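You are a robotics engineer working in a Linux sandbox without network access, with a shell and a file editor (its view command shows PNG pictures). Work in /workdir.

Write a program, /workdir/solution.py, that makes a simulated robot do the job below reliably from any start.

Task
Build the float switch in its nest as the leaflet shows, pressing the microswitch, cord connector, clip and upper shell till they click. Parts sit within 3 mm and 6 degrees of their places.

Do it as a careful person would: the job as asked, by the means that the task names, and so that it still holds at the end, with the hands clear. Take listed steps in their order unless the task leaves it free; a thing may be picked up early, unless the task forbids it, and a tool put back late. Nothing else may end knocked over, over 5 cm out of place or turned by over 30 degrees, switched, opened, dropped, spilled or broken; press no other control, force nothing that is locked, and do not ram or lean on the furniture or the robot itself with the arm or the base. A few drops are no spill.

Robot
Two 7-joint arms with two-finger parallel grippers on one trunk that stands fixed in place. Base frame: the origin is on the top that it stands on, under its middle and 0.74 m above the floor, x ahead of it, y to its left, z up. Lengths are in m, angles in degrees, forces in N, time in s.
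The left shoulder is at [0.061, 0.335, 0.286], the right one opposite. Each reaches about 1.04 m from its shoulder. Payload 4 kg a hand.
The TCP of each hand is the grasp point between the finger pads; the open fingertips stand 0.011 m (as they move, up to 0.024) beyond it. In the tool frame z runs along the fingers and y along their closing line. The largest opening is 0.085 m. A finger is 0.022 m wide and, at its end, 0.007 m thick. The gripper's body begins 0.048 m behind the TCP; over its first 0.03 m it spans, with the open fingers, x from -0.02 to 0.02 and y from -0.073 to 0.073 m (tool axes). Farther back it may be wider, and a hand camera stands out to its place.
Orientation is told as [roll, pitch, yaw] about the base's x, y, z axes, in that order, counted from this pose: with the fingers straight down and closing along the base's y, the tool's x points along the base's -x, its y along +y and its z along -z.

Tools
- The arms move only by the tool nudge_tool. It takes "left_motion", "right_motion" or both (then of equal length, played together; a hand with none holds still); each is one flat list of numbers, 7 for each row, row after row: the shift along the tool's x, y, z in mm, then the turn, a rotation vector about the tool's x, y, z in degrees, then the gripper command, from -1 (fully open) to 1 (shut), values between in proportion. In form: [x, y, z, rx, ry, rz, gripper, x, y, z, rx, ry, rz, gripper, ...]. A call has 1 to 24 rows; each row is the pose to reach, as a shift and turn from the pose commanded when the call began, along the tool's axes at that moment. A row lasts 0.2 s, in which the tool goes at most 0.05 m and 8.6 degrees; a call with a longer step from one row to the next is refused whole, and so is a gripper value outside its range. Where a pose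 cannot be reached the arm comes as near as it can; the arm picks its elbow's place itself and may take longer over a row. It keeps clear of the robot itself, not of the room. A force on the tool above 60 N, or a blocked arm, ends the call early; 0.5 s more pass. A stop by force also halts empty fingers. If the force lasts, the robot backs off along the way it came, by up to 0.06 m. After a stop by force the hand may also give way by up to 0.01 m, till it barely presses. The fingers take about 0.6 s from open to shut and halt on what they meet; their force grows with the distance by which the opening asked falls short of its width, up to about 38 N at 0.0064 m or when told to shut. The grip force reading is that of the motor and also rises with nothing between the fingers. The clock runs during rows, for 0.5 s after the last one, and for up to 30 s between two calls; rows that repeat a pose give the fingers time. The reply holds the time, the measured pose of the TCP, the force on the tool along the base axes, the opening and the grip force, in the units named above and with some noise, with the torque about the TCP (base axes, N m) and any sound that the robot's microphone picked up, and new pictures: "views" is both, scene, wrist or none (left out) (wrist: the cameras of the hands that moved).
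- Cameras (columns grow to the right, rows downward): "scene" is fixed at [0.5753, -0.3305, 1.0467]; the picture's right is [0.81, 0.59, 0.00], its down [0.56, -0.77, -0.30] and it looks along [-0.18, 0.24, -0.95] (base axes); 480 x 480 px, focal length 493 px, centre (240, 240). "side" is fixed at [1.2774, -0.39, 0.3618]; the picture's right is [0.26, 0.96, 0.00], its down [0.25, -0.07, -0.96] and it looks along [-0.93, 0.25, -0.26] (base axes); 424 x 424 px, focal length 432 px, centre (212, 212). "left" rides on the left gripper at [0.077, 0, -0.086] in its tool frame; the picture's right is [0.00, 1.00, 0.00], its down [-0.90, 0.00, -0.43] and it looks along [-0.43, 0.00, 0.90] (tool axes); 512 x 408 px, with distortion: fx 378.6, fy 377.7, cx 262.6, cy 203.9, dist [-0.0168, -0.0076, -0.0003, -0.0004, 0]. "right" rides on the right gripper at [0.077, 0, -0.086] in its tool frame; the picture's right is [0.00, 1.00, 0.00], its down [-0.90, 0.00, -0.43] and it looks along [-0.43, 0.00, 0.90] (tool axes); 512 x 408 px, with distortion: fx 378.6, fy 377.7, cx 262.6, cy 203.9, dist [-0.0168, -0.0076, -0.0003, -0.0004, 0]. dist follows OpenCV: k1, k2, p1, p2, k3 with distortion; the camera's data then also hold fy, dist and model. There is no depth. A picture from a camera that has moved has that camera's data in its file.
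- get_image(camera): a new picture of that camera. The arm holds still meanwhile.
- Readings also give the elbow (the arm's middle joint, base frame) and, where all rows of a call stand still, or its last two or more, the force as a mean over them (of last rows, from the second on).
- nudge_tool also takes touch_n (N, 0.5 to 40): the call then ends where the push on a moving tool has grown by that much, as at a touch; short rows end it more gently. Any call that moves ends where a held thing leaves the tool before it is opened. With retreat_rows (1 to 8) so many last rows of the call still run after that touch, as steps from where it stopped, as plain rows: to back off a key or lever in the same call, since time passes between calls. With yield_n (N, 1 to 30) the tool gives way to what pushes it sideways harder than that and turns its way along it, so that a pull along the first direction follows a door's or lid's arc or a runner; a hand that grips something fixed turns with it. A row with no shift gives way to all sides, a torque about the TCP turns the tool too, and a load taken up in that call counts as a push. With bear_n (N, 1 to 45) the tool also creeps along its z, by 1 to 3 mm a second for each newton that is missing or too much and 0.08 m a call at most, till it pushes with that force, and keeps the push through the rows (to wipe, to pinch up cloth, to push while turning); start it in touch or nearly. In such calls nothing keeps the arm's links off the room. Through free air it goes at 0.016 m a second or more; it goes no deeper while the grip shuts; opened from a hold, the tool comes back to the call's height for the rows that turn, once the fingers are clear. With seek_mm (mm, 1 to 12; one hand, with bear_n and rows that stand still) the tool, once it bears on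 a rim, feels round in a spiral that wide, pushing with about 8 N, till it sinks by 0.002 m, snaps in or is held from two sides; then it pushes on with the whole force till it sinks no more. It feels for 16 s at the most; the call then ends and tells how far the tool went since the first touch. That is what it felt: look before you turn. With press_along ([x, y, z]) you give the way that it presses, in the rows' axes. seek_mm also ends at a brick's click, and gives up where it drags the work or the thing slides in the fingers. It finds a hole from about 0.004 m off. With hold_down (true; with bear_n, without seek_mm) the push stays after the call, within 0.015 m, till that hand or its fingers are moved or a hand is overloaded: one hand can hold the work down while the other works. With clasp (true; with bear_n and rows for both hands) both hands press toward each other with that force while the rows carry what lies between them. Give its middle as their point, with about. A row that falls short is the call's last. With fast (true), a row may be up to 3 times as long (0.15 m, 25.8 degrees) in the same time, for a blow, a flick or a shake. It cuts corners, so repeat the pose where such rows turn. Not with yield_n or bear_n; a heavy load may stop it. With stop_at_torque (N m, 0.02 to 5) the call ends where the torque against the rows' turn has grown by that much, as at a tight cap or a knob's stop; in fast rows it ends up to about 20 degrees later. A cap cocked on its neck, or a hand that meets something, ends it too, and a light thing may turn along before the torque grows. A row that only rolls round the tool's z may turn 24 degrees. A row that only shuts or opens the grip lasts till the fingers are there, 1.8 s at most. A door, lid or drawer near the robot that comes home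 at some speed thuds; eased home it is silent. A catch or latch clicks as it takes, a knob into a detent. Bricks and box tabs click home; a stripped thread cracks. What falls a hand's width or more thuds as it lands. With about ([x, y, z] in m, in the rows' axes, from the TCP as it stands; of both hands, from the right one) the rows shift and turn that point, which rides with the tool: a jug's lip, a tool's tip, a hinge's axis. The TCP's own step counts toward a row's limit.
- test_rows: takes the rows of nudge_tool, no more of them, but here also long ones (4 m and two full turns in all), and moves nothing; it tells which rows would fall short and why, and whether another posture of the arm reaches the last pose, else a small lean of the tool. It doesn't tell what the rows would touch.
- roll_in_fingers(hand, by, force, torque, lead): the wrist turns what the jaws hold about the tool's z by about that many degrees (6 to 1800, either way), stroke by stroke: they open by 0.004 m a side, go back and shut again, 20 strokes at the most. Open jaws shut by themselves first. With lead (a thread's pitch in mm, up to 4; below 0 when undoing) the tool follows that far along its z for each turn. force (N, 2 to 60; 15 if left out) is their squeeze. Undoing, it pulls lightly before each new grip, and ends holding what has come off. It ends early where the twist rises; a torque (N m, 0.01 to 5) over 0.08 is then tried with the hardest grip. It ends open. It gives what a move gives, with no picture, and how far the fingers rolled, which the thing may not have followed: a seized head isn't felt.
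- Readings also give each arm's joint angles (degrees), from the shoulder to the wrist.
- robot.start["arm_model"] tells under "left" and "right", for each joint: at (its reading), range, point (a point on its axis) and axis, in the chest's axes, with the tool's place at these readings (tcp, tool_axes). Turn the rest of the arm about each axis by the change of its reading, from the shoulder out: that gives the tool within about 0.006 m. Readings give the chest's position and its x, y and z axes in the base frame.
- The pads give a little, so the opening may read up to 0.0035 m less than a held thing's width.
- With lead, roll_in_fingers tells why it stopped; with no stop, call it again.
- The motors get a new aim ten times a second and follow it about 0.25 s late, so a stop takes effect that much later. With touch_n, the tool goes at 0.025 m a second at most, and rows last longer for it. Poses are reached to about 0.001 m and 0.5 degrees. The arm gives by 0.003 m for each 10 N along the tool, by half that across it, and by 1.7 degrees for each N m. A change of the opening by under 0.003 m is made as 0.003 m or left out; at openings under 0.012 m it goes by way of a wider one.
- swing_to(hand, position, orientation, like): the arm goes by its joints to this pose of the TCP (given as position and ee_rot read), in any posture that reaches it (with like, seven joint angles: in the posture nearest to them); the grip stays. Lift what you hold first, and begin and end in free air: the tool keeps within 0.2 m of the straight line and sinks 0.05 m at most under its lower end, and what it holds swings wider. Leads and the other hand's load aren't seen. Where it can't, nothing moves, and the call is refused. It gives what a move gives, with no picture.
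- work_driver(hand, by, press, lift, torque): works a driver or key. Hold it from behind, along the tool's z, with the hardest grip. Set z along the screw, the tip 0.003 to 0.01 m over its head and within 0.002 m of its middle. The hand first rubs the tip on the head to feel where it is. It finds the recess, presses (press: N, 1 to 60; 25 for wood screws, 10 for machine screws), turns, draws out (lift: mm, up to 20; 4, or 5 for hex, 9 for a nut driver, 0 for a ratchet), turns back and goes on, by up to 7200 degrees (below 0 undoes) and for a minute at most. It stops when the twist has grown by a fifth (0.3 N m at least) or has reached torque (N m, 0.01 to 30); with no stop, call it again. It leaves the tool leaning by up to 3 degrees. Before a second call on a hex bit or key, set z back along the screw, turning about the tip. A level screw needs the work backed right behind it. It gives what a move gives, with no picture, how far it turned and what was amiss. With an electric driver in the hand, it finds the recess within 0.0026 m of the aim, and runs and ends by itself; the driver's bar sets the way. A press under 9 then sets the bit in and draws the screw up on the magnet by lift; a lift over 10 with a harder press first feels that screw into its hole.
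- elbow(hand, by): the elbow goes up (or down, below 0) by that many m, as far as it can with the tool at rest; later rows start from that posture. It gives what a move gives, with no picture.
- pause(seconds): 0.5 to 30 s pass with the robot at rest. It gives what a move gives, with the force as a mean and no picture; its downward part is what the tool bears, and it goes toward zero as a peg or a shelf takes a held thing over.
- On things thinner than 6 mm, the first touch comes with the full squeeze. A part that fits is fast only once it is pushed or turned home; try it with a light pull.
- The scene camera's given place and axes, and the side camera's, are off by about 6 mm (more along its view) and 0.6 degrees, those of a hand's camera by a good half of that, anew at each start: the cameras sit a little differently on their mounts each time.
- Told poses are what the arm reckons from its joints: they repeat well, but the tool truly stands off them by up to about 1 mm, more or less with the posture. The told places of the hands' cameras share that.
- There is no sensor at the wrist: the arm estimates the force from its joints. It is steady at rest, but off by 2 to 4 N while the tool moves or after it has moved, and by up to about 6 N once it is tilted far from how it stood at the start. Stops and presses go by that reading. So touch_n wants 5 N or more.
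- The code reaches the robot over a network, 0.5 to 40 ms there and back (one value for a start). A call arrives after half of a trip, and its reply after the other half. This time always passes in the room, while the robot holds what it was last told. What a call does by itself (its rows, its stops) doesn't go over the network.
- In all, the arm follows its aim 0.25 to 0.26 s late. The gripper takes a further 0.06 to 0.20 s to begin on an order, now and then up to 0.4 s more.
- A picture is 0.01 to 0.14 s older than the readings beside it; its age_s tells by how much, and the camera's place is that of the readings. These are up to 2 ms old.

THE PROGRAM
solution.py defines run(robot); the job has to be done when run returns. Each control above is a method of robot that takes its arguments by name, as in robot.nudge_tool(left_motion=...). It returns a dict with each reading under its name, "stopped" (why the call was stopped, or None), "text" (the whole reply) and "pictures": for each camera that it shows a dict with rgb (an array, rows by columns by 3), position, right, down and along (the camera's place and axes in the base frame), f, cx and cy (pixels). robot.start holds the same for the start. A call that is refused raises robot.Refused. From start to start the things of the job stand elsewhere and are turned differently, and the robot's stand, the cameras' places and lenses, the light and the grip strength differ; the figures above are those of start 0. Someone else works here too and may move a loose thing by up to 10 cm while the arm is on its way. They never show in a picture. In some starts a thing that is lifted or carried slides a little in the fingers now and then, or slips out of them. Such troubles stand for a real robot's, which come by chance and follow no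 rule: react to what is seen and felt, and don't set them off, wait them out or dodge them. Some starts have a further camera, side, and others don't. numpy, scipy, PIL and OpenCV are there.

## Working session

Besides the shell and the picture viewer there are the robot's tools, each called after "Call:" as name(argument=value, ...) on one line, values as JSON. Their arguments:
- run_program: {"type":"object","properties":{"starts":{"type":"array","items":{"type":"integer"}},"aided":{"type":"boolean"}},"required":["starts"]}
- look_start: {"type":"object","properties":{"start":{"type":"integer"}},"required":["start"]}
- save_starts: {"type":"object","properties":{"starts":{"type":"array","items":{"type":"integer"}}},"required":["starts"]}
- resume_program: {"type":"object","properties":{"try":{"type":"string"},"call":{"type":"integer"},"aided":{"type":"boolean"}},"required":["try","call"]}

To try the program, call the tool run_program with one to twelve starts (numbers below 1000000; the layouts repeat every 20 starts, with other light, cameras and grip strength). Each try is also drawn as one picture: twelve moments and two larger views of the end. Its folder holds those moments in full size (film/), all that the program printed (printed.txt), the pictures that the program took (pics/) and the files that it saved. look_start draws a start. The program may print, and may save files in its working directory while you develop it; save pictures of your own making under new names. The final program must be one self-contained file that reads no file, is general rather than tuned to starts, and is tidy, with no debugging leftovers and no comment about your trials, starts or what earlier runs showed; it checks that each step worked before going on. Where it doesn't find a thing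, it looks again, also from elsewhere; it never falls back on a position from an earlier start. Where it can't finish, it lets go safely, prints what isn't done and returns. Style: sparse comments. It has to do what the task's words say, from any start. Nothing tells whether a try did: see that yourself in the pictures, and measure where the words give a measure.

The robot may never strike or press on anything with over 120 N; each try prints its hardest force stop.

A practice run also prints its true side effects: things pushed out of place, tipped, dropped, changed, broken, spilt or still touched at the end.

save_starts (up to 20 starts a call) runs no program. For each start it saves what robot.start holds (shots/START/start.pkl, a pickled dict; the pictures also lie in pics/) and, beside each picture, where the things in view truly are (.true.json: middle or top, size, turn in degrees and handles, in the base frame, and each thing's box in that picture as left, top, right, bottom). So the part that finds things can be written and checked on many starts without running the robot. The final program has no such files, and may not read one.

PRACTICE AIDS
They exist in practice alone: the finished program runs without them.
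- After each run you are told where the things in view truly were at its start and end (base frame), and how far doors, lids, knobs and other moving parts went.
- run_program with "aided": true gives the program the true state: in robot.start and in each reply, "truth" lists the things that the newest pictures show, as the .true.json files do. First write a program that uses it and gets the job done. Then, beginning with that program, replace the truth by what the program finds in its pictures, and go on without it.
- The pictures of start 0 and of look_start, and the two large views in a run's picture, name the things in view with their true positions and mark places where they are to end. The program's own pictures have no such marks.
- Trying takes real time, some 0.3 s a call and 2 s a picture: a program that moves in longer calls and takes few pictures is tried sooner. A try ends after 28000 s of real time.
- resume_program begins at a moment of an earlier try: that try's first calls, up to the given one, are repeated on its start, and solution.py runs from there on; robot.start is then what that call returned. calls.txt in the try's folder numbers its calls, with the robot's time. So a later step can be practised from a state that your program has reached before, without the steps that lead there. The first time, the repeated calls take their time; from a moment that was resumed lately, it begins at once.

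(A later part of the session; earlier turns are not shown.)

```bash
cd /workdir && cat src/60_build.py
```

```text
# ---------------------------------------------------------------- handling

# The fingers come down a stand's z and close along its y. Lie is how the part is to be set down; None means fitted.
Grip = collections.namedtuple('Grip', 'pose stand width top height limit tilt lie')
Grasp = collections.namedtuple('Grasp', 'cost arm posture rest grip hold opening')
TILTS = sorted(itertools.product(range(-56, 57, 8), range(-18, 19, 6)), key=lambda t: abs(t[0]) + 2.5 * abs(t[1]))
SEATED = 0.0035
WIDEST = 0.07
BENT = 32  # an elbow angle that leaves some reach to spare
STEPS = 16


class Load:
    """A part in the fingers, with its pose in the tool; another pose has to fit proof times better to be believed."""

    def __init__(self, part, grip, pose):
        self.part, self.width, self.lie, self.pose, self.skew = part, grip.width, grip.lie, pose, np.eye(4)
        self.pads, self.picked = shift(z=tip_reach(grip.width) - 0.004), grip.pose
        self.slide, self.proof, self.landings = np.eye(4), 1.33, 0

    def measure(self, view, guesses, others=()):
        """The pose as a picture alone has it, and the share of the edges found."""
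        sigma = (2, 0.3, 2, 0.3, 0.1 if self.part.round else 5, 0.7)
        pads = view.tool @ self.pads
        T, share = best_of(fit([view], self.part.model, view.tool @ T, sigma, pads, others) for T in guesses)
        return inv(view.tool) @ T, share

    def follow(self, view, others):
        """Measures it again, with the skew of the first such measurement taken out; tells whether it has slid."""
        model, was = self.part.model, self.skew @ self.pose
        _, kept = fit([view], model, view.tool @ was, (0.1,) * 6, others=others, spreads=(1, 1))
        swung = [view.tool @ self.pads @ turn(y=a) @ inv(self.pads) @ was
                 for a in ([0] if self.part.round else range(-32, 33, 4))]
        hits = [inv(view.tool) @ T for _, T in ranked(matches(view, model, swung, 0.008, others, level=False))[:3]]
        sunk = [shift(z=z * MM) @ inv(slide) @ was for slide in (np.eye(4), self.slide) for z in range(-1, 4)]
        now, share = self.measure(view, sunk + [shift(y=(was - T)[1, 3]) @ T for T in hits], others)
        moved = np.percentile(np.abs(np.r_[0, Edges(view, model, view.tool @ was, 0).moved(view.tool @ now)]), 90)
        note('in hand', pose_text(inv(was) @ now), 'kept', kept, 'free', share, 'px', moved, view.arm.width)  # dbg
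        slid = share > max(self.proof * kept, 0.3) and moved > 1.2
        if slid:
            note('SLID', pose_text(inv(was) @ now), 'kept', kept, 'free', share, 'px', moved, truth_text(view.arm.cell, self.part))  # dbg
            self.pose, self.slide, self.proof = inv(self.skew) @ now, now @ inv(was), min(self.proof, 1.15)
        return slid


def stand_in(part, across, up):
    """A frame under a part's middle with y and z along two directions in it, and the part's width and height there."""
    R = frame(np.array([np.cross(across, up), across, up]).T)
    pts = apply(inv(R), part.model.vertices)
    low, high = pts.min(0), pts.max(0)
    return R @ shift(*(low + high)[:2] / 2, low[2]), *(high - low)[1:]


def grips(part, pose):
    """Groups of grips on a part, the best group first."""
    poses = [pose @ turn(z=spin) for spin in (part.turns if part.round else [0])]
    usual, sky = (shift(part.grip_x), part.width, part.model.high[2]), pose[2, :3]
    if on_bench(pose):
        yield [Grip(T, *usual, part.grip_z, part.grip_limit, (0, 0), None) for T in poses]
    if lean(pose) < 45:
        for tilt in TILTS:
            yield [Grip(T, *usual, 0.004, part.grip_limit, tilt, np.eye(4)) for T in poses]
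        ways = [] if part.round else [(axis, UP) for axis in np.eye(3)[:2]]
    else:
        axis = np.cross(sky, UP) if lean(pose) < 150 else np.cross(sky, [0, 1, 0] if part.radius < 0.035 else [1, 0, 0])
        ways = [(unit(axis), sky), (np.cross(unit(axis), sky), sky)]
        stand, width, top = stand_in(part, *ways[0])
        for by in (lean(pose) if lean(pose) < 100 else lean(pose) - 90) - np.array([0, 12, 24]):
            yield [Grip(pose, stand, width, top, 0.001, top / 2, (tilt, 0), inv(stand @ turn(y=by)))
                   for tilt in range(0, 61, 6) if abs(by - tilt) <= 60 and width < WIDEST]
    for tilt in TILTS:
        stands = [stand_in(part, *way) for way in ways]
        yield [Grip(pose, stand, width, top, 0.001, top - 0.003, tilt, inv(stand))
               for stand, width, top in stands if width < WIDEST]


class Builder:
    """Takes up the parts and fits them, one after the other."""

    def __init__(self, robot):
        self.cell, self.shunned = Cell(robot), []

    def holds(self, grip, relief):
        """The tool's poses in a grip's stand that keep the hand off everything else, with an opening and a cost."""
        reach, stand = tip_reach(grip.width), grip.pose @ grip.stand
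        for flip in (0, 180):
            # From over its narrow end, a shell hides the nest from the camera.
            blind = flip and grip.width > 0.05
            tip = turn(x=grip.tilt[1], y=grip.tilt[0]) @ turn(z=flip) @ DOWN
            for spare, along in ((0.016, 0), (0.008, 0), (0.008, -0.004), (0.008, 0.004)):
                hold = shift(along, 0, grip.height) @ tip @ shift(z=-reach)
                hand = np.vstack([finger_points(grip.width), finger_points(grip.width + spare), HAND_POINTS])
                hold = shift(z=max(0, 0.001 - relief.room(apply(stand @ hold, hand)))) @ hold
                pads = apply(hold, [(x, s * grip.width / 2, reach) for s in SIDES for x in (-0.006, 0.006)])
                if pads[:, 2].reshape(2, 2).min(1).max() <= grip.limit:
                    yield hold, grip.width + spare, 0.5 * (spare < 0.016) + 0.5 * (along != 0) + 3 * blind
                    break

    def grasps(self, part, group, relief, margin=MARGIN):
        cell = self.cell
        for grip in group:
            for (hold, opening, cost), arm in itertools.product(self.holds(grip, relief), cell.arms):
                q, strain, rest = cell.reach(arm, self.column(grip.pose @ grip.stand @ hold), opening, margin)
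                if q is None:
                    continue
                cost += strain + np.abs(q - arm.joints).max() / 200
                if grip.lie is None:
                    ends = self.deliveries(arm, part, inv(grip.stand @ hold), q)
                    cost += min((end[0] for end in ends), default=math.inf)
                else:
                    set_down = grip.lie @ grip.stand @ hold
                    tips, hand = (apply(set_down, pts)[:, 2].min() for pts in (finger_points(grip.width), HAND_POINTS))
                    cost += math.inf if hand < tips + 0.004 else abs(lean(set_down @ DOWN) - lean(hold @ DOWN)) / 30
                if cost < math.inf:
                    yield Grasp(cost, arm, q, rest, grip, hold, opening)

    def deliveries(self, arm, part, held, start):
        """Ways to bring a held part over its place: cost, posture, the other arm's rest, its pose in the tool."""
        for held in (held, held @ turn(z=180))[:len(part.turns)]:
            q, cost, rest = self.cell.reach(arm, self.column(self.cell.home(part) @ inv(held)), part.width + 0.01)
            if q is not None:
                yield cost + np.abs(q - start).max() / 200, q, rest, held

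    def column(self, T):
        """A pose of the tool with the one above it from which it is approached."""
        return [shift(z=max(self.cell.headroom() + 0.035 - T[2, 3], 0.03)) @ T, T]

    def choose_grasp(self, part):
        """The best grasp; after each miss, the next best. Tight ones come last."""
        relief = self.cell.relief(part)
        grasps = (grasp for margin in (MARGIN, 0) for group in grips(part, part.pose)
                  for grasp in sorted(self.grasps(part, group, relief, margin), key=lambda grasp: grasp.cost))
        options = list(itertools.islice(grasps, part.misses + 1))
        if not options:
            part.lose(part.spot)
            raise Trouble(f'no hand can get at the {part.name}')
        return options[-1]

    def pick(self, part):
        """Lifts a part from where it was found; gives the arm."""
        cell = self.cell
        _, arm, posture, rest, grip, hold, opening = self.choose_grasp(part)
        note('grasp', grip.tilt, grip.lie is None, arm.side, 'width', grip.width, 'lie', None if grip.lie is None else lean(grip.lie))  # dbg
        part.pose, misses = grip.pose, part.misses
        part.misses += 1
        cell.bring(arm, posture, rest)
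        arm.open(opening)
        cell.track(arm.look(), part, 0.006)
        above = grip.top + 0.006 - apply(hold, finger_points(opening))[:, 2].min()
        arm.approach(part.pose @ grip.stand @ shift(z=above) @ hold)
        cell.track(arm.look(), part, 0.003)
        free = arm.play([part.pose @ grip.stand @ hold], 0.002, touch_n=7)
        if free:
            arm.open(0)
        if not free or abs(arm.width - grip.width) > (0.0035 if grip.lie is None else 0.0075):
            arm.open(opening)
            part.lose(part.spot)
            raise Trouble(f'the fingers did not close on the {part.name}')
        view = arm.look()
        middle = grip.stand @ shift(z=grip.top / 2)
        centred = inv(view.tool) @ part.pose @ middle
        centred[1, 3] = 0
        sigma = (1, 0.5, 0.2, 0.5 + abs(grip.tilt[1]) / 2, 0.5, 0.1 if part.round else 3)
        T, _ = fit([view], part.model, view.tool @ centred @ inv(middle), sigma, view.tool @ centred, cell.covers())
        load = arm.load = Load(part, grip._replace(width=arm.width), inv(view.tool) @ T)
        load.skew = load.measure(view, [load.pose], cell.covers())[0] @ inv(load.pose)
        note('gripped', pose_text(T), _, 'width', arm.width, 'in hand', pose_text(grip.stand @ hold @ load.pose))  # dbg
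        part.pose, part.spot, part.loose = None, None, part.press is not None
        arm.rise_clear()
        part.astray, part.misses = False, misses * (grip.lie is None)
        self.watch(arm)
        return arm

    def watch(self, arm):
        """Looks whether a part that is to be fitted has slid in the fingers."""
        if arm.load.lie is None:
            arm.load.follow(arm.look(), self.cell.covers())

    def free_places(self, part, relief):
        """Spots of clear bench round the nest."""
        cell = self.cell
        for chart in cell.charts:
            odd, seen = chart.band(chart.odd, 0, part.radius + 0.02)
            for spot in chart.pts[::12, ::12][((odd[..., 0] < 0.01) & (seen > 0.98))[::12, ::12]] * [1, 1, 0]:
                around = level(np.vstack([circle(*spot[:2], r) for r in np.linspace(0.01, part.radius + 0.025, 5)]), 0)
                if (np.linalg.norm(spot - cell.nest[:3, 3]) < 0.3 and not relief.under(around).any()
                        and all(np.linalg.norm(spot - used) > berth for used, berth in self.shunned)):
                    yield spot

    def resting_place(self, arm):
        """A pose on the bench from which the held part can be taken well, and the way there."""
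        cell, load, part = self.cell, arm.load, arm.load.part
        relief = cell.relief(part)
        lies = [part.model.resting(T) for T in (np.eye(4) if load.lie is None else load.lie, load.picked)]
        spots = sorted(self.free_places(part, relief),
                       key=lambda p: np.linalg.norm(p - arm.pose[:3, 3]) + np.linalg.norm(p - cell.nest[:3, 3]) / 2)
        for lie, limit, spot, yaw in itertools.product(lies, (1.5, 4, math.inf), spots[:120], (0, 180, 90, 270)):
            pose = shift(*spot) @ turn(z=heading(cell.nest) + yaw) @ lie
            q, cost, rest = cell.reach(arm, self.column(pose @ inv(load.pose)), load.width + 0.01)
            if cost < limit and relief.room(apply(pose @ inv(load.pose), HAND_POINTS)) > 0:
                grasps = self.grasps(part, next(grips(part, pose)), relief)
                if limit > 4 or any(grasp.cost + cost < limit + 1 and grasp.posture[3] > BENT for grasp in grasps):
                    return pose, q, rest
        raise Trouble(f'no room for the {part.name}')

    def set_down(self, arm):
        """Puts the held part on the bench."""
        cell, load, part = self.cell, arm.load, arm.load.part
        pose, q, rest = self.resting_place(arm)
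        note('set down at', pose_text(pose))  # dbg
        spot = apply(pose, part.model.middle) * [1, 1, 0]
        self.shunned.append((spot, 0.06))
        cell.bring(arm, q, rest)
        self.watch(arm)
        load.landings += 1
        tips = max(0, -apply(pose @ inv(load.pose), finger_points(load.width))[:, 2].min())
        arm.approach(shift(z=tips + 0.012) @ pose @ inv(load.pose))
        self.watch(arm)
        arm.feel(*(shift(z=z) @ pose @ inv(load.pose) for z in (tips + 0.006, -0.002)))
        early = (arm.pose @ load.pose - pose)[2, 3] > tips + 0.005
        if early and load.landings < 2:
            raise Trouble(f'something lies under the {part.name}')
        self.shunned[-1] = spot, 0.015
        arm.open(load.width + 0.012)
        part.spot, part.top, part.astray = spot, pose[:3, 2], early or load.lie is not None

    def proud(self, part, pose):
        """How far the highest corner of a part's foot stands above its place."""
        (x0, y0, _), (x1, y1, _) = part.model.low, part.model.high
        return apply(pose, level(oblong(x0, x1, y0, y1) * 0.9, 0))[:, 2].max() - self.cell.home(part)[2, 3]

    def insert(self, arm):
        """Lowers the held part into its place and lets go of it there."""
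        cell, load, part = self.cell, arm.load, arm.load.part
        options = list(self.deliveries(arm, part, load.pose, arm.joints))
        if not options:
            raise Trouble(f'the {part.name} is held the wrong way for the nest')
        _, q, rest, load.pose = min(options, key=lambda option: option[0])
        cell.bring(arm, q, rest)
        above = cell.top() + 0.003 - cell.home(part)[2, 3]
        for dx, dy in ((0, 0), (0, 0), (0, -0.7), (0, 0.7), (0.7, 0), (-0.7, 0), (1.4, 0), (-1.4, 0)):
            for look in range(4):
                view = arm.look()
                slid = load.follow(view, cell.covers())
                cell.update(view)
                goal = cell.home(part) @ shift(dx * MM, dy * MM)
                note('hover error', pose_text(inv(goal) @ view.tool @ load.pose))  # dbg
                arm.approach(goal @ shift(part.way[0, 0], 0, above) @ inv(load.pose))
                if look and not slid:
                    break
            clicks = cell.clicks
            arm.feel(*(goal @ shift(x, 0, z) @ inv(load.pose) for x, z in part.way))
            self.watch(arm)
            proud = self.proud(part, arm.pose @ load.pose)
            note('down', pose_text(inv(goal) @ arm.pose @ load.pose), arm.read('contact_force'), 'proud', proud / MM)  # dbg
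            part.loose &= cell.clicks == clicks
            if proud < SEATED + max(part.release, 0) or cell.clicks > clicks:
                break
            load.proof = 1.1
            arm.rise(above - proud + 0.005)
        else:
            part.misses += 1
            raise Trouble(f'the {part.name} does not go in')
        arm.open(load.width + 0.007)
        part.pose = cell.home(part)
        cell.built.append(part)
        arm.rise(0.035)
        self.inspect(arm.look(), part)

    def inspect(self, view, part):
        """Checks that a part sits in its place, if need be from a second side."""
        cell = self.cell
        if not cell.sits(view, part) and not cell.sits(cell.look_into(part, after=view), part):
            cell.built.remove(part)
            part.lose(part.pose[:3, 3])
            raise Trouble(f'the {part.name} does not sit in its place')

    def finish(self, arm, part):
        if part.loose:
            arm.open(0)
            (self.roll if part.round else self.press)(arm, part)

    def roll(self, arm, part):
        """Rolls the ball toward its place under the fingertips, which go twice as far and keep off the striker."""
        home = self.cell.home(part)
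        at = (inv(home) @ part.pose)[0, 3]
        by = np.clip(-at, -0.004, 0.004)
        tool = arm.fingertips_at(apply(home, (min(at - by / 2, 0.0045), 0, part.model.high[2])))
        arm.approach(shift(z=0.004) @ tool)
        arm.feel(shift(z=-0.002) @ tool)
        note('roll', at / MM, pose_text(inv(tool) @ arm.pose), arm.read('contact_force'))  # dbg
        arm.play([shift(*2 * by * home[:3, 0]) @ arm.aim], 0.0005)
        arm.rise(0.005, pace=0.0005)
        arm.rise(0.03)
        arm.open(0.06)

    def press(self, arm, part):
        """Pushes a part down with the fingertips, harder and harder, till it clicks."""
        cell, clicks = self.cell, self.cell.clicks
        tool = arm.fingertips_at(apply(part.pose, part.press))
        # The arm gives outward under load. The slant cancels that and keeps the loose parts from being jerked about.
        way = -UP - 0.35 * unit(np.r_[tool[:2, 3] - arm.chain.foot, 0]) - 0.1 * cell.nest[:3, 0]
        arm.approach(shift(*-0.007 * way) @ tool)
        idle = arm.read('contact_force')[2]
        with contextlib.suppress(Trouble):
            arm.feel(shift(*0.004 * way) @ tool)
            note('press touch', pose_text(inv(tool) @ arm.pose), arm.read('contact_force'))  # dbg
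            for depth in np.arange(0.01, 0.05, 0.003):
                if cell.clicks > clicks or arm.read('contact_force')[2] - idle > 50:
                    break
                arm.play([shift(*depth * way) @ tool], 0.003)
                note('push', depth, arm.read('contact_force'), pose_text(inv(tool) @ arm.pose))  # dbg
        part.loose = cell.clicks == clicks
        arm.play([shift(*-0.004 * way) @ tool], 0.005)
        arm.rise(0.03)
        arm.open(0.06)
        if part.loose:
            self.take_out(arm, part)

    def take_out(self, arm, part):
        """Puts a part that does not click back on the bench; one that could be upside down is taken to be so."""
        self.inspect(arm.look(), part)
        self.cell.built.remove(part)
        part.spot, part.astray = part.pose[:3, 3] * [1, 1, 0], True
        if part.flip is not None:
            part.pose = part.pose @ part.flip
        note('TROUBLE no click', part.name)  # dbg
        self.set_down(self.pick(part))

    def clear_away(self, arm):
        """Sets down a part that has been in the nest, and checks the loose part that it may have moved there."""
        self.set_down(arm)
        for part in self.cell.built[-1:]:
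            if part.press is None:
                self.inspect(self.cell.look_into(part), part)

    def step(self, part):
        """Takes a part one step toward being fitted, from whatever state things are in."""
        cell = self.cell
        holder = next((arm for arm in cell.arms if arm.load), None)
        if holder:
            self.clear_away(holder)
        elif part in cell.built:
            view = cell.look_into(part)
            self.inspect(view, part)
            self.finish(view.arm, part)
        else:
            cell.find(part)
            if cell.in_place(part, part.pose):
                part.pose, part.astray = cell.home(part), False
                cell.built.append(part)
                return
            in_nest = np.linalg.norm(part.spot - cell.nest[:3, 3]) < 0.06
            arm = self.pick(part)
            if arm.load.lie is None:
                self.insert(arm)
                self.finish(arm, part)
            elif in_nest:
                self.clear_away(arm)
            else:
                self.set_down(arm)

    def undone(self):
        return [part for part in self.cell.parts if part.loose or part not in self.cell.built]

    def attempt(self, action, *arguments):
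        try:
            action(*arguments)
            return True
        except (Trouble, ValueError, self.cell.robot.Refused) as trouble:
            note('TROUBLE', repr(trouble), self.cell.last['time'], len(self.cell.robot.log))  # dbg
            print(f'Trouble: {trouble}')
            return False

    def let_go(self, arm):
        """Lowers what the hand holds till it touches, and opens."""
        arm.feel(shift(z=0.01 - arm.pose[2, 3]) @ arm.aim)
        arm.open(arm.load.width + 0.012)

    def withdraw(self):
        for arm in self.cell.arms:
            if arm.load and not self.attempt(self.set_down, arm) and arm.load:
                self.attempt(self.let_go, arm)
        for arm in sorted(self.cell.arms, key=lambda arm: arm.pose[2, 3]):
            self.attempt(arm.park)

    def build(self):
        if self.attempt(self.cell.survey) or self.attempt(self.cell.survey):
            while self.undone() and (part := self.undone()[0]).steps < STEPS:
                note('=====', part.name, self.cell.last['time'], len(self.cell.robot.log))  # dbg
                part.steps += 1
                self.attempt(self.step, part)

    def run(self):
        try:
            self.build()
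        finally:
            self.withdraw()
        if self.undone():
            print('Not done:', ', '.join(part.name for part in self.undone()))
        else:
            print('The float switch is built.')
            note('ALL DONE')  # dbg


def run(robot):
    Builder(robot).run()
```

Call:
run_program(starts=[196,197,198,199,200,201,202,203,204,205,206,207])

```text
start 196: the program ran to its end; ended at 455 s after 295 calls; force stops 0; side effects: none; picture: runs/098_start196/film.png
truly, at the start (base frame, m): lower shell middle [0.122, -0.034, 0.009], turned -33.0 degrees; ball cage middle [0.518, 0.071, 0.008], turned -35.0 degrees; striker middle [0.266, 0.011, 0.01], turned 175.0 degrees; steel ball middle [0.34, 0.066, 0.01], turned -15.0 degrees; microswitch middle [0.205, 0.11, 0.005], turned 5.0 degrees; cord connector middle [0.5, -0.227, 0.008], turned -11.0 degrees; cage clip middle [0.253, -0.083, 0.008], turned 26.0 degrees; upper shell middle [0.641, -0.102, 0.014], turned 105.0 degrees; leaflet middle [0.393, 0.261, 0.133], turned 3.0 degrees
truly, at the end (base frame, m): lower shell middle [0.402, -0.05, 0.017], turned 0.0 degrees; ball cage middle [0.384, -0.05, 0.02], turned 1.0 degrees; striker middle [0.405, -0.05, 0.025], turned 0.0 degrees; steel ball middle [0.381, -0.05, 0.024], turned -14.0 degrees; microswitch middle [0.424, -0.05, 0.023], turned 0.0 degrees; cord connector middle [0.46, -0.049, 0.022], turned 0.0 degrees; cage clip middle [0.384, -0.05, 0.032], turned 1.0 degrees; upper shell middle [0.402, -0.05, 0.032], turned 0.0 degrees
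Trouble: the ball cage is not as it was seen
The float switch is built.
END sim time 455.5 calls 295 real 414

start 197: the program ran to its end; ended at 399 s after 254 calls; force stops 0; side effects: none; picture: runs/098_start197/film.png
truly, at the start (base frame, m): lower shell middle [0.237, -0.215, 0.009], turned -153.0 degrees; ball cage middle [0.228, -0.037, 0.008], turned 174.0 degrees; striker middle [0.246, 0.037, 0.01], turned 39.0 degrees; steel ball middle [0.603, -0.134, 0.01], turned -58.0 degrees; microswitch middle [0.188, 0.02, 0.005], turned 32.0 degrees; cord connector middle [0.335, -0.267, 0.008], turned -166.0 degrees; cage clip middle [0.464, -0.175, 0.008], turned -143.0 degrees; upper shell middle [0.488, 0.031, 0.014], turned -61.0 degrees; leaflet middle [0.425, 0.257, 0.133], turned -8.0 degrees
truly, at the end (base frame, m): lower shell middle [0.402, -0.1, 0.017], turned 0.0 degrees; ball cage middle [0.384, -0.1, 0.02], turned 0.0 degrees; striker middle [0.406, -0.1, 0.025], turned 0.0 degrees; steel ball middle [0.382, -0.1, 0.024], turned 2.0 degrees; microswitch middle [0.425, -0.1, 0.023], turned 0.0 degrees; cord connector middle [0.46, -0.1, 0.022], turned 0.0 degrees; cage clip middle [0.384, -0.1, 0.032], turned 180.0 degrees; upper shell middle [0.402, -0.1, 0.032], turned 0.0 degrees
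The float switch is built.
END sim time 399.4 calls 254 real 376

start 198: the program ran to its end; ended at 371 s after 246 calls; force stops 0; side effects: none; picture: runs/098_start198/film.png
truly, at the start (base frame, m): lower shell middle [0.419, 0.093, 0.009], turned -31.0 degrees; ball cage middle [0.41, -0.292, 0.008], turned 68.0 degrees; striker middle [0.361, 0.008, 0.01], turned -75.0 degrees; steel ball middle [0.172, -0.244, 0.01], turned 32.0 degrees; microswitch middle [0.243, 0.118, 0.005], turned -42.0 degrees; cord connector middle [0.301, 0.018, 0.008], turned 66.0 degrees; cage clip middle [0.201, 0.056, 0.008], turned 124.0 degrees; upper shell middle [0.314, -0.427, 0.014], turned 11.0 degrees; leaflet middle [0.652, -0.093, 0.133], turned -84.0 degrees
truly, at the end (base frame, m): lower shell middle [0.3, -0.153, 0.017], turned -90.0 degrees; ball cage middle [0.3, -0.135, 0.02], turned -90.0 degrees; striker middle [0.3, -0.155, 0.025], turned -90.0 degrees; steel ball middle [0.299, -0.133, 0.024], turned -37.0 degrees; microswitch middle [0.3, -0.175, 0.023], turned -90.0 degrees; cord connector middle [0.3, -0.211, 0.022], turned -90.0 degrees; cage clip middle [0.3, -0.135, 0.032], turned 90.0 degrees; upper shell middle [0.3, -0.153, 0.032], turned -90.0 degrees
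Trouble: the cord connector is not as it was seen
The float switch is built.
END sim time 370.8 calls 246 real 349

start 199: the program ran to its end; ended at 376 s after 254 calls; force stops 0; side effects: none; picture: runs/098_start199/film.png
truly, at the start (base frame, m): lower shell middle [0.384, -0.19, 0.009], turned -65.0 degrees; ball cage middle [0.294, -0.211, 0.008], turned -40.0 degrees; striker middle [0.474, -0.254, 0.01], turned -18.0 degrees; steel ball middle [0.57, 0.016, 0.01], turned -27.0 degrees; microswitch middle [0.554, 0.079, 0.005], turned -58.0 degrees; cord connector middle [0.608, -0.203, 0.008], turned 94.0 degrees; cage clip middle [0.23, -0.009, 0.008], turned 26.0 degrees; upper shell middle [0.662, -0.059, 0.014], turned 115.0 degrees; leaflet middle [0.558, 0.25, 0.133], turned 11.0 degrees
truly, at the end (base frame, m): lower shell middle [0.502, -0.1, 0.017], turned 0.0 degrees; ball cage middle [0.484, -0.1, 0.02], turned 0.0 degrees; striker middle [0.505, -0.1, 0.025], turned 1.0 degrees; steel ball middle [0.481, -0.1, 0.024], turned -26.0 degrees; microswitch middle [0.524, -0.1, 0.023], turned 1.0 degrees; cord connector middle [0.56, -0.1, 0.022], turned 0.0 degrees; cage clip middle [0.484, -0.1, 0.032], turned 0.0 degrees; upper shell middle [0.502, -0.1, 0.032], turned 1.0 degrees
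The float switch is built.
END sim time 375.9 calls 254 real 362

start 200: the program ran to its end; ended at 417 s after 263 calls; force stops 0; side effects: none; picture: runs/098_start200/film.png
truly, at the start (base frame, m): lower shell middle [0.15, 0.067, 0.009], turned -81.0 degrees; ball cage middle [0.26, -0.038, 0.008], turned 13.0 degrees; striker middle [0.405, -0.215, 0.01], turned -114.0 degrees; steel ball middle [0.501, -0.2, 0.01], turned -26.0 degrees; microswitch middle [0.28, -0.171, 0.005], turned 154.0 degrees; cord connector middle [0.424, 0.046, 0.008], turned -91.0 degrees; cage clip middle [0.721, -0.03, 0.008], turned 28.0 degrees; upper shell middle [0.514, -0.35, 0.014], turned -64.0 degrees; leaflet middle [0.433, 0.254, 0.133], turned -5.0 degrees
truly, at the end (base frame, m): lower shell middle [0.452, -0.1, 0.017], turned 0.0 degrees; ball cage middle [0.434, -0.1, 0.02], turned 0.0 degrees; striker middle [0.455, -0.1, 0.025], turned 0.0 degrees; steel ball middle [0.431, -0.1, 0.024], turned -26.0 degrees; microswitch middle [0.474, -0.1, 0.023], turned 0.0 degrees; cord connector middle [0.51, -0.1, 0.022], turned 0.0 degrees; cage clip middle [0.434, -0.1, 0.032], turned 0.0 degrees; upper shell middle [0.452, -0.1, 0.032], turned 0.0 degrees
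The float switch is built.
END sim time 417.1 calls 263 real 380

start 201: the program ran to its end; ended at 405 s after 252 calls; force stops 0; side effects: none; picture: runs/098_start201/film.png
truly, at the start (base frame, m): lower shell middle [0.41, 0.081, 0.009], turned 147.0 degrees; ball cage middle [0.294, -0.182, 0.008], turned 87.0 degrees; striker middle [0.281, -0.077, 0.01], turned 38.0 degrees; steel ball middle [0.616, -0.081, 0.01], turned -126.0 degrees; microswitch middle [0.184, -0.176, 0.005], turned 151.0 degrees; cord connector middle [0.528, 0.001, 0.008], turned -111.0 degrees; cage clip middle [0.734, -0.087, 0.008], turned 59.0 degrees; upper shell middle [0.399, -0.247, 0.014], turned 166.0 degrees; leaflet middle [0.417, 0.258, 0.133], turned 3.0 degrees
truly, at the end (base frame, m): lower shell middle [0.452, -0.1, 0.017], turned 0.0 degrees; ball cage middle [0.434, -0.1, 0.02], turned -1.0 degrees; striker middle [0.456, -0.1, 0.025], turned -1.0 degrees; steel ball middle [0.431, -0.1, 0.024], turned -127.0 degrees; microswitch middle [0.474, -0.1, 0.023], turned 0.0 degrees; cord connector middle [0.51, -0.1, 0.022], turned 0.0 degrees; cage clip middle [0.434, -0.1, 0.032], turned 179.0 degrees; upper shell middle [0.452, -0.1, 0.032], turned -1.0 degrees
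The float switch is built.
END sim time 405.2 calls 252 real 376

start 202: the program ran to its end; ended at 368 s after 252 calls; force stops 0; side effects: none; picture: runs/098_start202/film.png
truly, at the start (base frame, m): lower shell middle [0.35, -0.112, 0.009], turned -92.0 degrees; ball cage middle [0.387, 0.142, 0.008], turned -87.0 degrees; striker middle [0.209, 0.006, 0.01], turned -44.0 degrees; steel ball middle [0.564, 0.045, 0.01], turned -83.0 degrees; microswitch middle [0.273, -0.054, 0.005], turned 0.0 degrees; cord connector middle [0.524, 0.041, 0.008], turned -58.0 degrees; cage clip middle [0.723, 0.064, 0.008], turned -30.0 degrees; upper shell middle [0.7, -0.053, 0.014], turned 21.0 degrees; leaflet middle [0.498, 0.31, 0.133], turned -5.0 degrees
truly, at the end (base frame, m): lower shell middle [0.502, -0.05, 0.017], turned 0.0 degrees; ball cage middle [0.484, -0.05, 0.02], turned 0.0 degrees; striker middle [0.505, -0.05, 0.025], turned 0.0 degrees; steel ball middle [0.482, -0.051, 0.024], turned -83.0 degrees; microswitch middle [0.524, -0.05, 0.023], turned 0.0 degrees; cord connector middle [0.56, -0.05, 0.022], turned 0.0 degrees; cage clip middle [0.484, -0.05, 0.032], turned 0.0 degrees; upper shell middle [0.502, -0.05, 0.032], turned 0.0 degrees
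The float switch is built.
END sim time 368.4 calls 252 real 357

start 203: the program ran to its end; ended at 427 s after 278 calls; force stops 0; side effects: none; picture: runs/098_start203/film.png
truly, at the start (base frame, m): lower shell middle [0.366, -0.175, 0.009], turned -130.0 degrees; ball cage middle [0.321, -0.013, 0.008], turned -74.0 degrees; striker middle [0.319, 0.103, 0.01], turned -34.0 degrees; steel ball middle [0.739, 0.13, 0.01], turned -36.0 degrees; microswitch middle [0.38, -0.06, 0.005], turned 35.0 degrees; cord connector middle [0.524, -0.183, 0.008], turned 55.0 degrees; cage clip middle [0.537, 0.112, 0.008], turned 80.0 degrees; upper shell middle [0.639, 0.064, 0.014], turned 91.0 degrees; leaflet middle [0.592, 0.299, 0.133], turned -4.0 degrees
truly, at the end (base frame, m): lower shell middle [0.502, -0.05, 0.017], turned 0.0 degrees; ball cage middle [0.484, -0.05, 0.02], turned 1.0 degrees; striker middle [0.505, -0.05, 0.025], turned 0.0 degrees; steel ball middle [0.481, -0.05, 0.024], turned -76.0 degrees; microswitch middle [0.524, -0.05, 0.023], turned 0.0 degrees; cord connector middle [0.56, -0.05, 0.022], turned 1.0 degrees; cage clip middle [0.484, -0.05, 0.032], turned 1.0 degrees; upper shell middle [0.502, -0.05, 0.032], turned 0.0 degrees
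Trouble: the lower shell is not as it was seen
The float switch is built.
END sim time 426.7 calls 278 real 405

start 204: the program ran to its end; ended at 364 s after 247 calls; force stops 0; side effects: none; picture: runs/098_start204/film.png
truly, at the start (base frame, m): lower shell middle [0.324, -0.122, 0.009], turned -131.0 degrees; ball cage middle [0.33, 0.086, 0.008], turned 59.0 degrees; striker middle [0.371, -0.033, 0.01], turned -122.0 degrees; steel ball middle [0.641, -0.205, 0.01], turned -66.0 degrees; microswitch middle [0.496, -0.167, 0.005], turned 162.0 degrees; cord connector middle [0.553, -0.14, 0.008], turned 41.0 degrees; cage clip middle [0.668, 0.072, 0.008], turned 80.0 degrees; upper shell middle [0.414, 0.084, 0.014], turned -93.0 degrees; leaflet middle [0.404, 0.276, 0.133], turned -6.0 degrees
truly, at the end (base frame, m): lower shell middle [0.502, -0.05, 0.017], turned 0.0 degrees; ball cage middle [0.485, -0.05, 0.02], turned 0.0 degrees; striker middle [0.504, -0.049, 0.025], turned 0.0 degrees; steel ball middle [0.481, -0.049, 0.024], turned -27.0 degrees; microswitch middle [0.524, -0.05, 0.023], turned 0.0 degrees; cord connector middle [0.56, -0.05, 0.022], turned 0.0 degrees; cage clip middle [0.485, -0.05, 0.032], turned 0.0 degrees; upper shell middle [0.502, -0.05, 0.032], turned -1.0 degrees
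The float switch is built.
END sim time 363.9 calls 247 real 349

start 205: the program ran to its end; ended at 494 s after 302 calls; force stops 0; side effects: none; picture: runs/098_start205/film.png
truly, at the start (base frame, m): lower shell middle [0.007, -0.187, 0.009], turned 12.0 degrees; ball cage middle [0.406, -0.356, 0.008], turned 54.0 degrees; striker middle [0.128, -0.214, 0.01], turned 89.0 degrees; steel ball middle [0.228, -0.368, 0.01], turned -153.0 degrees; microswitch middle [0.268, -0.092, 0.005], turned -126.0 degrees; cord connector middle [0.501, -0.311, 0.008], turned 19.0 degrees; cage clip middle [0.365, -0.154, 0.008], turned 108.0 degrees; upper shell middle [0.296, -0.534, 0.014], turned 110.0 degrees; leaflet middle [0.544, -0.04, 0.133], turned -53.0 degrees
truly, at the end (base frame, m): lower shell middle [0.284, -0.284, 0.017], turned -45.0 degrees; ball cage middle [0.271, -0.272, 0.02], turned -45.0 degrees; striker middle [0.285, -0.287, 0.025], turned -45.0 degrees; steel ball middle [0.269, -0.27, 0.024], turned -159.0 degrees; microswitch middle [0.3, -0.3, 0.023], turned -45.0 degrees; cord connector middle [0.325, -0.325, 0.022], turned -45.0 degrees; cage clip middle [0.271, -0.272, 0.032], turned 135.0 degrees; upper shell middle [0.284, -0.284, 0.032], turned -45.0 degrees
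Trouble: the microswitch slipped out of the fingers
Trouble: the ball cage is not as it was seen
The float switch is built.
END sim time 494.4 calls 302 real 429

start 206: the program ran to its end; ended at 451 s after 267 calls; force stops 0; side effects: none; picture: runs/098_start206/film.png
truly, at the start (base frame, m): lower shell middle [0.236, 0.009, 0.009], turned -178.0 degrees; ball cage middle [0.338, -0.026, 0.008], turned -172.0 degrees; striker middle [0.258, -0.158, 0.01], turned -166.0 degrees; steel ball middle [0.606, 0.062, 0.01], turned -115.0 degrees; microswitch middle [0.328, 0.138, 0.005], turned 106.0 degrees; cord connector middle [0.605, -0.143, 0.008], turned -151.0 degrees; cage clip middle [0.399, -0.219, 0.008], turned 163.0 degrees; upper shell middle [0.809, -0.122, 0.014], turned -49.0 degrees; leaflet middle [0.594, 0.275, 0.133], turned 19.0 degrees
truly, at the end (base frame, m): lower shell middle [0.502, -0.05, 0.017], turned 0.0 degrees; ball cage middle [0.484, -0.049, 0.02], turned 0.0 degrees; striker middle [0.505, -0.05, 0.025], turned -1.0 degrees; steel ball middle [0.481, -0.05, 0.024], turned -115.0 degrees; microswitch middle [0.524, -0.05, 0.023], turned 0.0 degrees; cord connector middle [0.56, -0.05, 0.022], turned 0.0 degrees; cage clip middle [0.484, -0.049, 0.032], turned 180.0 degrees; upper shell middle [0.502, -0.05, 0.032], turned 0.0 degrees
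The float switch is built.
END sim time 450.6 calls 267 real 399

start 207: the program ran to its end; ended at 439 s after 286 calls; force stops 0; side effects: none; picture: runs/098_start207/film.png
truly, at the start (base frame, m): lower shell middle [0.163, 0.049, 0.009], turned 22.0 degrees; ball cage middle [0.17, -0.044, 0.008], turned 35.0 degrees; striker middle [0.189, -0.11, 0.01], turned 60.0 degrees; steel ball middle [0.422, 0.036, 0.01], turned 54.0 degrees; microswitch middle [0.099, 0.134, 0.005], turned -166.0 degrees; cord connector middle [0.385, -0.237, 0.008], turned -70.0 degrees; cage clip middle [0.121, -0.172, 0.008], turned 24.0 degrees; upper shell middle [0.435, -0.084, 0.014], turned -114.0 degrees; leaflet middle [0.639, -0.073, 0.133], turned -87.0 degrees
truly, at the end (base frame, m): lower shell middle [0.3, -0.052, 0.017], turned -90.0 degrees; ball cage middle [0.3, -0.034, 0.02], turned -90.0 degrees; steel ball middle [0.3, -0.031, 0.024], turned 45.0 degrees; microswitch middle [0.3, -0.074, 0.023], turned -89.0 degrees; cord connector middle [0.301, -0.11, 0.022], turned -90.0 degrees; cage clip middle [0.3, -0.034, 0.032], turned 90.0 degrees; upper shell middle [0.3, -0.052, 0.032], turned -90.0 degrees
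Trouble: the ball cage is not as it was seen
The float switch is built.
END sim time 438.8 calls 286 real 412
```

```bash
cd /workdir && cat src/25_parts.py; cat tools/endt.py; python3 tools/rep.py 098 098 2>/dev/null | head -60
```

```text
# ---------------------------------------------------------------- the job's things (mm)
# Each stands on z = 0 with +x toward the cord's end of the float.

SHELL = (-24.85, 26.35, 32.95, 17.9)
SIDES = (-1, 1)
REVERSIBLE = ('microswitch', 'cord connector', 'striker')


def nest_solids():
    return [box(-79.6, 89.6, -49.7, 49.7, 0.2, 7.2), box(58, 70.7, -7.7, 7.7, 7.8, 13.5),
            wall(SHELL, [(0.7, 7.8), (6.15, 7.8), (6.15, 12.7), (2.15, 12.7), (0.7, 10.8)])]


def lower_shell_solids():
    solids = [wall(SHELL, [(-3, 0), (0, 0), (0, 13.8), (-3, 13.8)], notch=5),
              loft([level(egg(SHELL, -0.5), 0.1), level(egg(SHELL, -0.5), 3.9)]),
              box(15.2, 31, -12.85, 12.85, 3.9, 9.9), box(-44.4, -41.3, -8, 8, 3.9, 8.9)]
    for s in SIDES:
        solids += [box(-32.9, -6.9, s * 14, s * 17, 3.9, 8.9), box(5.7, 8.6, s * 5, s * 13, 3.9, 8.9),
                   loft([level(circle(26, s * 9.5, r, 12), z) for r, z in ((1.35, 9.9), (1.35, 15.3), (0.5, 17))])]
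    return solids


def switch_solids():
    solids = [box(-7.85, 7.85, -13.85, 13.85, 0, 10.3), box(-10.4, -7.85, -2.9, 2.9, 2.7, 7.4)]
    for s in SIDES:
        solids += [box(7.85, 12, s * 2.7, s * 7.3, 4, 4.8),
                   loft([level(circle(3, s * 9.45, 1.95, 10), z) for z in (-0.02, 10.32)])]
    return solids


def connector_solids():
    sockets = [loft([np.insert(circle(s * 3.5, 8, 2.5, 10), 0, x, axis=1) for x in (14.5, 15.45)]) for s in SIDES]
    return [rounded_box(-2.55, 15, -7.9, 7.9, 0, 16, 1.8), box(-11.85, -2.6, -4.2, 4.2, 0, 16),
            box(-13.9, -11.85, -6.35, 6.35, 0, 16)] + sockets


def cage_solids():
    def flared(outline):
        return loft([level(outline(flare), z) for flare, z in ((0, 2.3), (0, 14.3), (1.1, 16))])
    solids = [box(-23, 23, -13.5, 13.5, 0, 2.3), flared(lambda f: oblong(-23, -19.5 - f, -11.1, 11.1))]
    for s in SIDES:
        solids += [flared(lambda f: oblong(-23, 23, *sorted((s * (10 + f), s * 13.5)))),
                   flared(lambda f: oblong(19.4, 23, *sorted((s * (3.6 + f), s * 10))))]
    return solids


def striker_solids():
    return [box(-7.35, -2.55, -9.1, 9.1, 0.2, 19.7), box(-2.55, 7.8, -2.95, 2.95, 0.2, 19.7)]


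def clip_solids():
    solids = [box(-22.9, 22.9, -13.35, 13.35, 13.1, 15.6)]
    for s in SIDES:
        solids += [box(-12, 12, s * 13.9, s * 16.7, 0, 16), box(-22.9, 22.9, s * 10.4, s * 13.35, 4.5, 13.1),
                   box(23.35, 26, s * 4.4, s * 10, 0, 16), box(-26, -23.35, s * 4.4, s * 10, 0, 16)]
    return solids


def upper_shell_solids():
    shape = (-24.9, 28.95, 32.8, 20.4)
    dome = [level(egg(shape, 7.8 * (math.cos(a) - 1)), 20 + 8.7 * math.sin(a)) for a in np.radians(range(0, 91, 15))]
    rim = [(-5.4, 4.2), (-1.4, 4.2), (-1.4, 0), (0, 0), (0, 13), (-5.4, 13)]
    return [wall(shape, rim, notch=4.9), loft([level(egg(shape), 13)] + dome)]


class Part:
    """A part: how it looks, how it is held and where it belongs.

    place is its x and z in the lower shell, grip the x of the fingertips and their usual and greatest height,
    colour its mean over a disc of radius core, press the x at which a part that snaps is pushed home,
    way the x and z from its place at which it has the most room on the way down, release how far over its place
    it is let go and slack how far off it may sit. The striker is left 1.3 mm short of the cage's end wall,
    which would kick it back at any jolt, and so has less slack. The upper shell comes down behind the clip
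    and moves forward before it reaches the connector.
    """

    def __init__(self, name, model, place, grip, width, colour, core, press=None, way=(), release=-0.5, slack=2.4,
                 turns=(0,)):
        self.name, self.model, self.turns, self.release, self.slack = name, model, turns, release * MM, slack * MM
        self.place = shift(place[0] * MM, 0, place[1] * MM)
        self.grip_x, self.grip_z, self.grip_limit = np.multiply(grip, MM)
        self.width, self.core, self.colour = width * MM, core * MM, np.array(colour)
        self.way = np.array([*way, (0, release)]) * MM
        self.press = None if press is None else np.array([press * MM, 0, model.high[2]])
        self.radius = np.linalg.norm(model.vertices[:, :2], axis=1).max()
        self.round, self.vivid = isinstance(model, MirrorBall), np.linalg.norm(colour[1:]) > 0.5
        self.least = 0.18 if self.round else 0.4
        self.flip = shift(z=model.low[2] + model.high[2]) @ turn(x=180) if name in REVERSIBLE else None
        self.half_turn = shift(*model.middle) @ turn(z=180) @ shift(*-model.middle)
        self.printed, self.small = name == 'microswitch', self.radius < 0.035 and not self.round
        self.pose, self.spot, self.top = None, None, UP
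        self.loose, self.astray, self.misses, self.steps = press is not None, False, 0, 0

    def lose(self, spot):
        """From now on the part may lie anyhow, somewhere near a spot."""
        self.pose, self.spot, self.top, self.astray = None, spot * [1, 1, 0], UP, True

    def lies(self):
        """All the ways in which it can rest on the bench, with its middle over the origin."""
        return [np.eye(4)] if self.round else [turn(z=yaw) @ T for T in self.model.lies for yaw in range(0, 360, 12)]

    def distinct(self, hits, most, apart):
        """The poses of the first hits that differ from each other by some degrees or stand elsewhere."""
        kept, middle = [], np.r_[self.model.middle, 1]
        for _, T in hits[:400]:
            twins = [T] if self.flip is None else [T, T @ self.flip]
            if len(kept) < most and all(min(angle(twin, S) for twin in twins) > apart
                                        or np.linalg.norm((T - S) @ middle) > 0.008 for S in kept):
                kept.append(T)
        return kept

    def mismatch(self, colour, in_nest=False):
        """How far a colour is from its own; in the nest the light is dimmer and bluer."""
        strength, off = np.linalg.norm(self.colour[1:]), colour - self.colour
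        slack = np.array([0.09 + 0.25 * strength, 0.015 + 0.22 * strength, 0.015 + 0.22 * strength])
        return (((off - in_nest * np.clip(off, [-0.5, 0, 0], [0, 0, 0.06])) / slack) ** 2).sum(-1)


def leaflet_parts():
    """The parts in the leaflet's order."""
    return [
        Part('lower shell', Model(lower_shell_solids()), place=(0, 0), release=-2,
             grip=(-24, 6.5, 10), width=52, colour=(-0.3, -0.5, 0.66), core=17),
        Part('microswitch', Model(switch_solids()), place=(23, 10), press=1,
             grip=(0, 5, 6.5), width=28, colour=(-0.42, 0.11, 0.07), core=9),
        Part('cord connector', Model(connector_solids()), place=(56.3, 6), press=-6, way=[(-0.8, 5), (0, 2.5)],
             grip=(8.5, 4, 11), width=16, colour=(-0.18, 0.05, 0.12), core=7),
        Part('ball cage', Model(cage_solids()), place=(-17.8, 4.2), release=-2,
             grip=(0, 10.8, 12), width=27, colour=(0.2, 0.08, 0.04), core=14),
        Part('striker', Model(striker_solids()), place=(2.5, 6.6), way=[(-1.3, 5), (0, 2.5)], release=-2, slack=1.1,
             grip=(-5, 14.5, 15.5), width=18, colour=(-0.25, -0.6, -0.32), core=5),
        Part('steel ball', MirrorBall(9.5), place=(-21, 6.6), release=7.5, slack=1.3, turns=range(0, 180, 20),
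             grip=(0, 7, 8.3), width=19, colour=(0.25, 0.07, 0.08), core=5),
        Part('clip', Model(clip_solids()), place=(-17.8, 16), press=0, release=1.5, turns=(0, 180),
             grip=(0, 5, 11), width=33, colour=(0.1, 0.27, -1.15), core=12),
        Part('upper shell', Model(upper_shell_solids(), seam=13), place=(0, 9.5), press=0,
             way=[(-2.2, 15), (-0.7, 11.5), (-0.7, 5), (0, 2.5)],
             grip=(-24, 6, 15), width=57, colour=(-0.05, 1.0, 0.03), core=17)]


# ---------------------------------------------------------------- the gripper (mm, tool frame)

CAMERA = shift(0.0768, 0, -0.0861) @ turn(y=-25.49) @ turn(z=90)


def tip_reach(width):
    """How far the fingertips stand beyond the TCP at an opening (m)."""
    return math.sqrt(0.05715 ** 2 - (width / 2 - 0.0056) ** 2) - 0.03255


def pad_model(width):
    half, tip = width / 2 / MM, tip_reach(width) / MM
    a = np.radians(range(0, 91, 30))
    side = np.vstack([[(11, tip - 37.5)], np.c_[6 + 5 * np.cos(a), tip - 5 + 5 * np.sin(a)]])
    outline = np.vstack([side, side[::-1] * [-1, 1]])
    return Model([loft([np.insert(outline, 1, y, axis=1) for y in sorted((s * (half + y0), s * (half + y1)))[::-1]])
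                  for s in SIDES for y0, y1 in ((0, 1.55), (1.55, 6.6))])


def finger_model(width):
    """Blocks that cover the fingers, to tell what they hide."""
    half, tip = width / 2 / MM, tip_reach(width) / MM
    return Model([box(-x, x, s * half, s * (half + y), tip - z0, tip - z1) for s in SIDES
                  for x, y, z0, z1 in ((11, 6.6, 38, 0), (8, 15, 45, 6), (14, 42, 75, 39))])


def finger_points(width):
    """Points on the leading faces of the fingers."""
    half, tip = width / 2, tip_reach(width)
    return np.array([(x * MM, s * (half + y * MM), tip - z * MM) for s in SIDES
                     for xs, ys, z in ((11, (0, 6.6), 0), (8, (11, 15), 7), (14, (20, 31, 42), 39))
                     for x in np.linspace(-xs, xs, 5) for y in ys])


import pickle,glob,sys,numpy as np
for b in sys.argv[1:]:
  for d in sorted(glob.glob('/workdir/runs/%s_*'%b)):
    s,log=pickle.load(open(d+'/log.pkl','rb')); rel={}
    for k,a,o in log:
        t={t['name']:t for t in o.get('truth') or []}
        if 'lower shell' in t:
            y=np.radians(t['lower shell']['yaw']); u=np.array([np.cos(y),np.sin(y),0])
            for n in ('ball cage','striker','steel ball'):
                if n in t:
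                    x=(np.array(t[n]['centre'])-t['lower shell']['centre'])@u*1000
                    if np.linalg.norm(np.array(t[n]['centre'])-t['lower shell']['centre'])<0.03 and t[n]['centre'][2]<0.027: rel.setdefault(n,[]).append(x)
    b_=[l for l in open(d+'/notes.txt') if l.startswith('built striker')][-1][14:50]
    print(d[-8:],*['%s first %.1f mean %.1f last %.1f'%(n[-5:],v[0],np.mean(v),v[-1]) for n,v in rel.items()],b_,sep=' | ')
## 098_start196 DONE snaps 4 ['END sim time 455.5 calls 295 real 414']
    lower shell : grasp (24, 0) False right width 0.052 lie 0.0
    lower shell : set down at (167.3 -145.5 0.0 | 0.0 0.0 -0.0)
    lower shell : astray lower shell score 33.513 share 0.811 [ 167.1 -145.2    8.1] yaw 0.165 lean 0.021
    ball cage : TROUBLE Trouble('the ball cage is not as it was seen') 255.9 161
    clip : down (0.7 0.1 6.1 | -0.2 -0.1 0.1) [-2.2 -0.4  1.2] proud 6.177
## 098_start197 DONE snaps 4 ['END sim time 399.4 calls 254 real 376']
    striker : SLID (-0.8 -0.1 0.2 | 0.0 3.1 0.1) kept 0.324 free 0.586 px 1.665
    striker : SLID (-0.2 0.0 1.6 | 0.0 -2.5 -0.1) kept 0.323 free 0.456 px 1.325
    striker : down (0.1 0.2 2.2 | -0.0 -2.5 -0.1) [0.3 3.7 5.8] proud 2.514
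    upper shell : SLID (0.5 0.0 1.4 | 0.0 -3.8 0.0) kept 0.606 free 0.926 px 1.603
    upper shell : down (-0.3 -0.3 5.2 | 0.1 -4.1 -0.2) [0.8 2.3 1.5] proud 8.63
    upper shell : down (0.6 0.0 2.5 | -0.1 0.1 -0.1) [-0.2  2.3  6.6] proud 2.717
## 098_start198 DONE snaps 4 ['END sim time 370.8 calls 246 real 349']
    lower shell : SLID (0.6 -0.2 -0.9 | -0.0 1.4 -0.6) kept 0.377 free 0.658 px 2.796
    cord connector : TROUBLE Trouble('the cord connector is not as it was seen') 110.5 84
    cord connector : SLID (0.4 -0.0 -1.4 | 0.0 -2.0 -0.1) kept 0.382 free 0.866 px 3.487
## 098_start199 DONE snaps 4 ['END sim time 375.9 calls 254 real 362']
## 098_start200 DONE snaps 4 ['END sim time 417.1 calls 263 real 380']
    clip : grasp (-8, 0) False right width 0.033 lie 0.0
    clip : set down at (638.0 -49.3 0.0 | 0.0 0.0 0.1)
    clip : astray clip score 21.286 share 0.824 [638.6 -49.    7.4] yaw 0.377 lean 0.01
## 098_start201 DONE snaps 4 ['END sim time 405.2 calls 252 real 376']
    upper shell : SLID (0.5 -0.2 1.6 | 0.1 -4.5 -0.6) kept 0.581 free 0.918 px 1.628
    upper shell : down (0.3 -0.1 5.4 | -0.0 -4.6 -0.8) [-2.7  0.4  1.9] proud 9.204
    upper shell : down (0.3 0.3 2.7 | 0.2 -0.2 -0.4) [-3.2  0.1  2.7] proud 2.918
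## 098_start202 DONE snaps 4 ['END sim time 368.4 calls 252 real 357']
    upper shell : SLID (1.5 0.4 -0.8 | -0.0 1.4 1.0) kept 0.247 free 0.827 px 5.008
    upper shell : SLID (0.2 0.2 2.0 | -0.0 -4.8 0.4) kept 0.467 free 0.929 px 2.309
    upper shell : down (-0.0 0.6 5.7 | 0.1 -4.7 0.7) [-1.6  0.   1.4] proud 9.644
    upper shell : down (0.3 0.8 2.6 | 0.4 0.1 0.2) [-2.   0.4  5.1] proud 2.937
## 098_start203 DONE snaps 4 ['END sim time 426.7 calls 278 real 405']
    lower shell : TROUBLE Trouble('the lower shell is not as it was seen') 47.9 33
    upper shell : SLID (0.5 -0.0 1.4 | 0.0 -3.7 -0.1) kept 0.575 free 0.913 px 2.047
    upper shell : down (0.8 -0.3 5.5 | 0.1 -4.2 0.1) [-1.   1.4  8.9] proud 8.976
    upper shell : SLID (0.6 0.0 1.3 | 0.0 -4.0 0.1) kept 0.553 free 0.908 px 1.757
    upper shell : down (0.6 -0.4 5.3 | -0.1 -4.2 0.1) [0.1 1.  7.3] proud 8.829
    upper shell : SLID (0.6 0.0 1.3 | 0.0 -3.9 0.1) kept 0.533 free 0.946 px 1.744
    upper shell : down (0.4 -0.4 5.1 | 0.1 -4.1 0.2) [-2.5  2.8  8.1] proud 8.605
## 098_start204 DONE snaps 4 ['END sim time 363.9 calls 247 real 349']
    microswitch : SLID (-0.4 -0.0 -1.5 | -0.0 -0.6 -0.1) kept 0.296 free 0.706 px 2.024
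    upper shell : down (0.0 0.5 2.2 | 0.2 -0.2 -0.1) [-0.8 -1.5  3.8] proud 2.384
## 098_start205 DONE snaps 4 ['END sim time 494.4 calls 302 real 429']
    microswitch : [nudge_tool t=105.0] stopped in row 8 (left hand): the held thing left the tool; the commanded pose is now the measured one
    microswitch : TROUBLE Trouble('the microswitch slipped out of the fingers') 105.0 70
    ball cage : grasp (0, 0) False right width 0.027 lie 0.0
    ball cage : TROUBLE Trouble('the ball cage is not as it was seen') 193.8 127
    ball cage : grasp (0, 0) False right width 0.027 lie 0.0
    ball cage : set down at (422.0 -260.5 0.0 | 0.0 0.0 -45.0)
    ball cage : astray ball cage score 18.644 share 0.679 [ 421.7 -260.7    7.6] yaw -44.956 lean 0.011
    upper shell : grasp (0, 0) False right width 0.057 lie 0.0
    upper shell : set down at (422.3 -236.7 0.0 | 0.0 0.0 -44.8)
    upper shell : astray upper shell score 18.448 share 0.867 [ 422.9 -237.3   14.5] yaw -44.87 lean 0.005
    upper shell : SLID (-0.1 0.3 0.4 | -0.0 -1.4 0.6) kept 0.609 free 0.814 px 1.284
## 098_start206 DONE snaps 4 ['END sim time 450.6 calls 267 real 399']
    microswitch : SLID (0.3 0.0 -2.2 | -0.1 -0.4 -0.3) kept 0.185 free 0.706 px 4.706
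    steel ball : SLID (-0.4 0.1 0.5 | -0.0 -0.0 0.0) kept 0.324 free 0.432 px 1.957
    steel ball : SLID (0.9 -0.2 0.3 | 0.0 0.0 0.0) kept 0.361 free 0.429 px 1.843
    upper shell : grasp (0, 12) False right width 0.057 lie 0.0
    upper shell : set down at (710.4 -31.1 0.0 | 0.0 0.0 -0.1)
```

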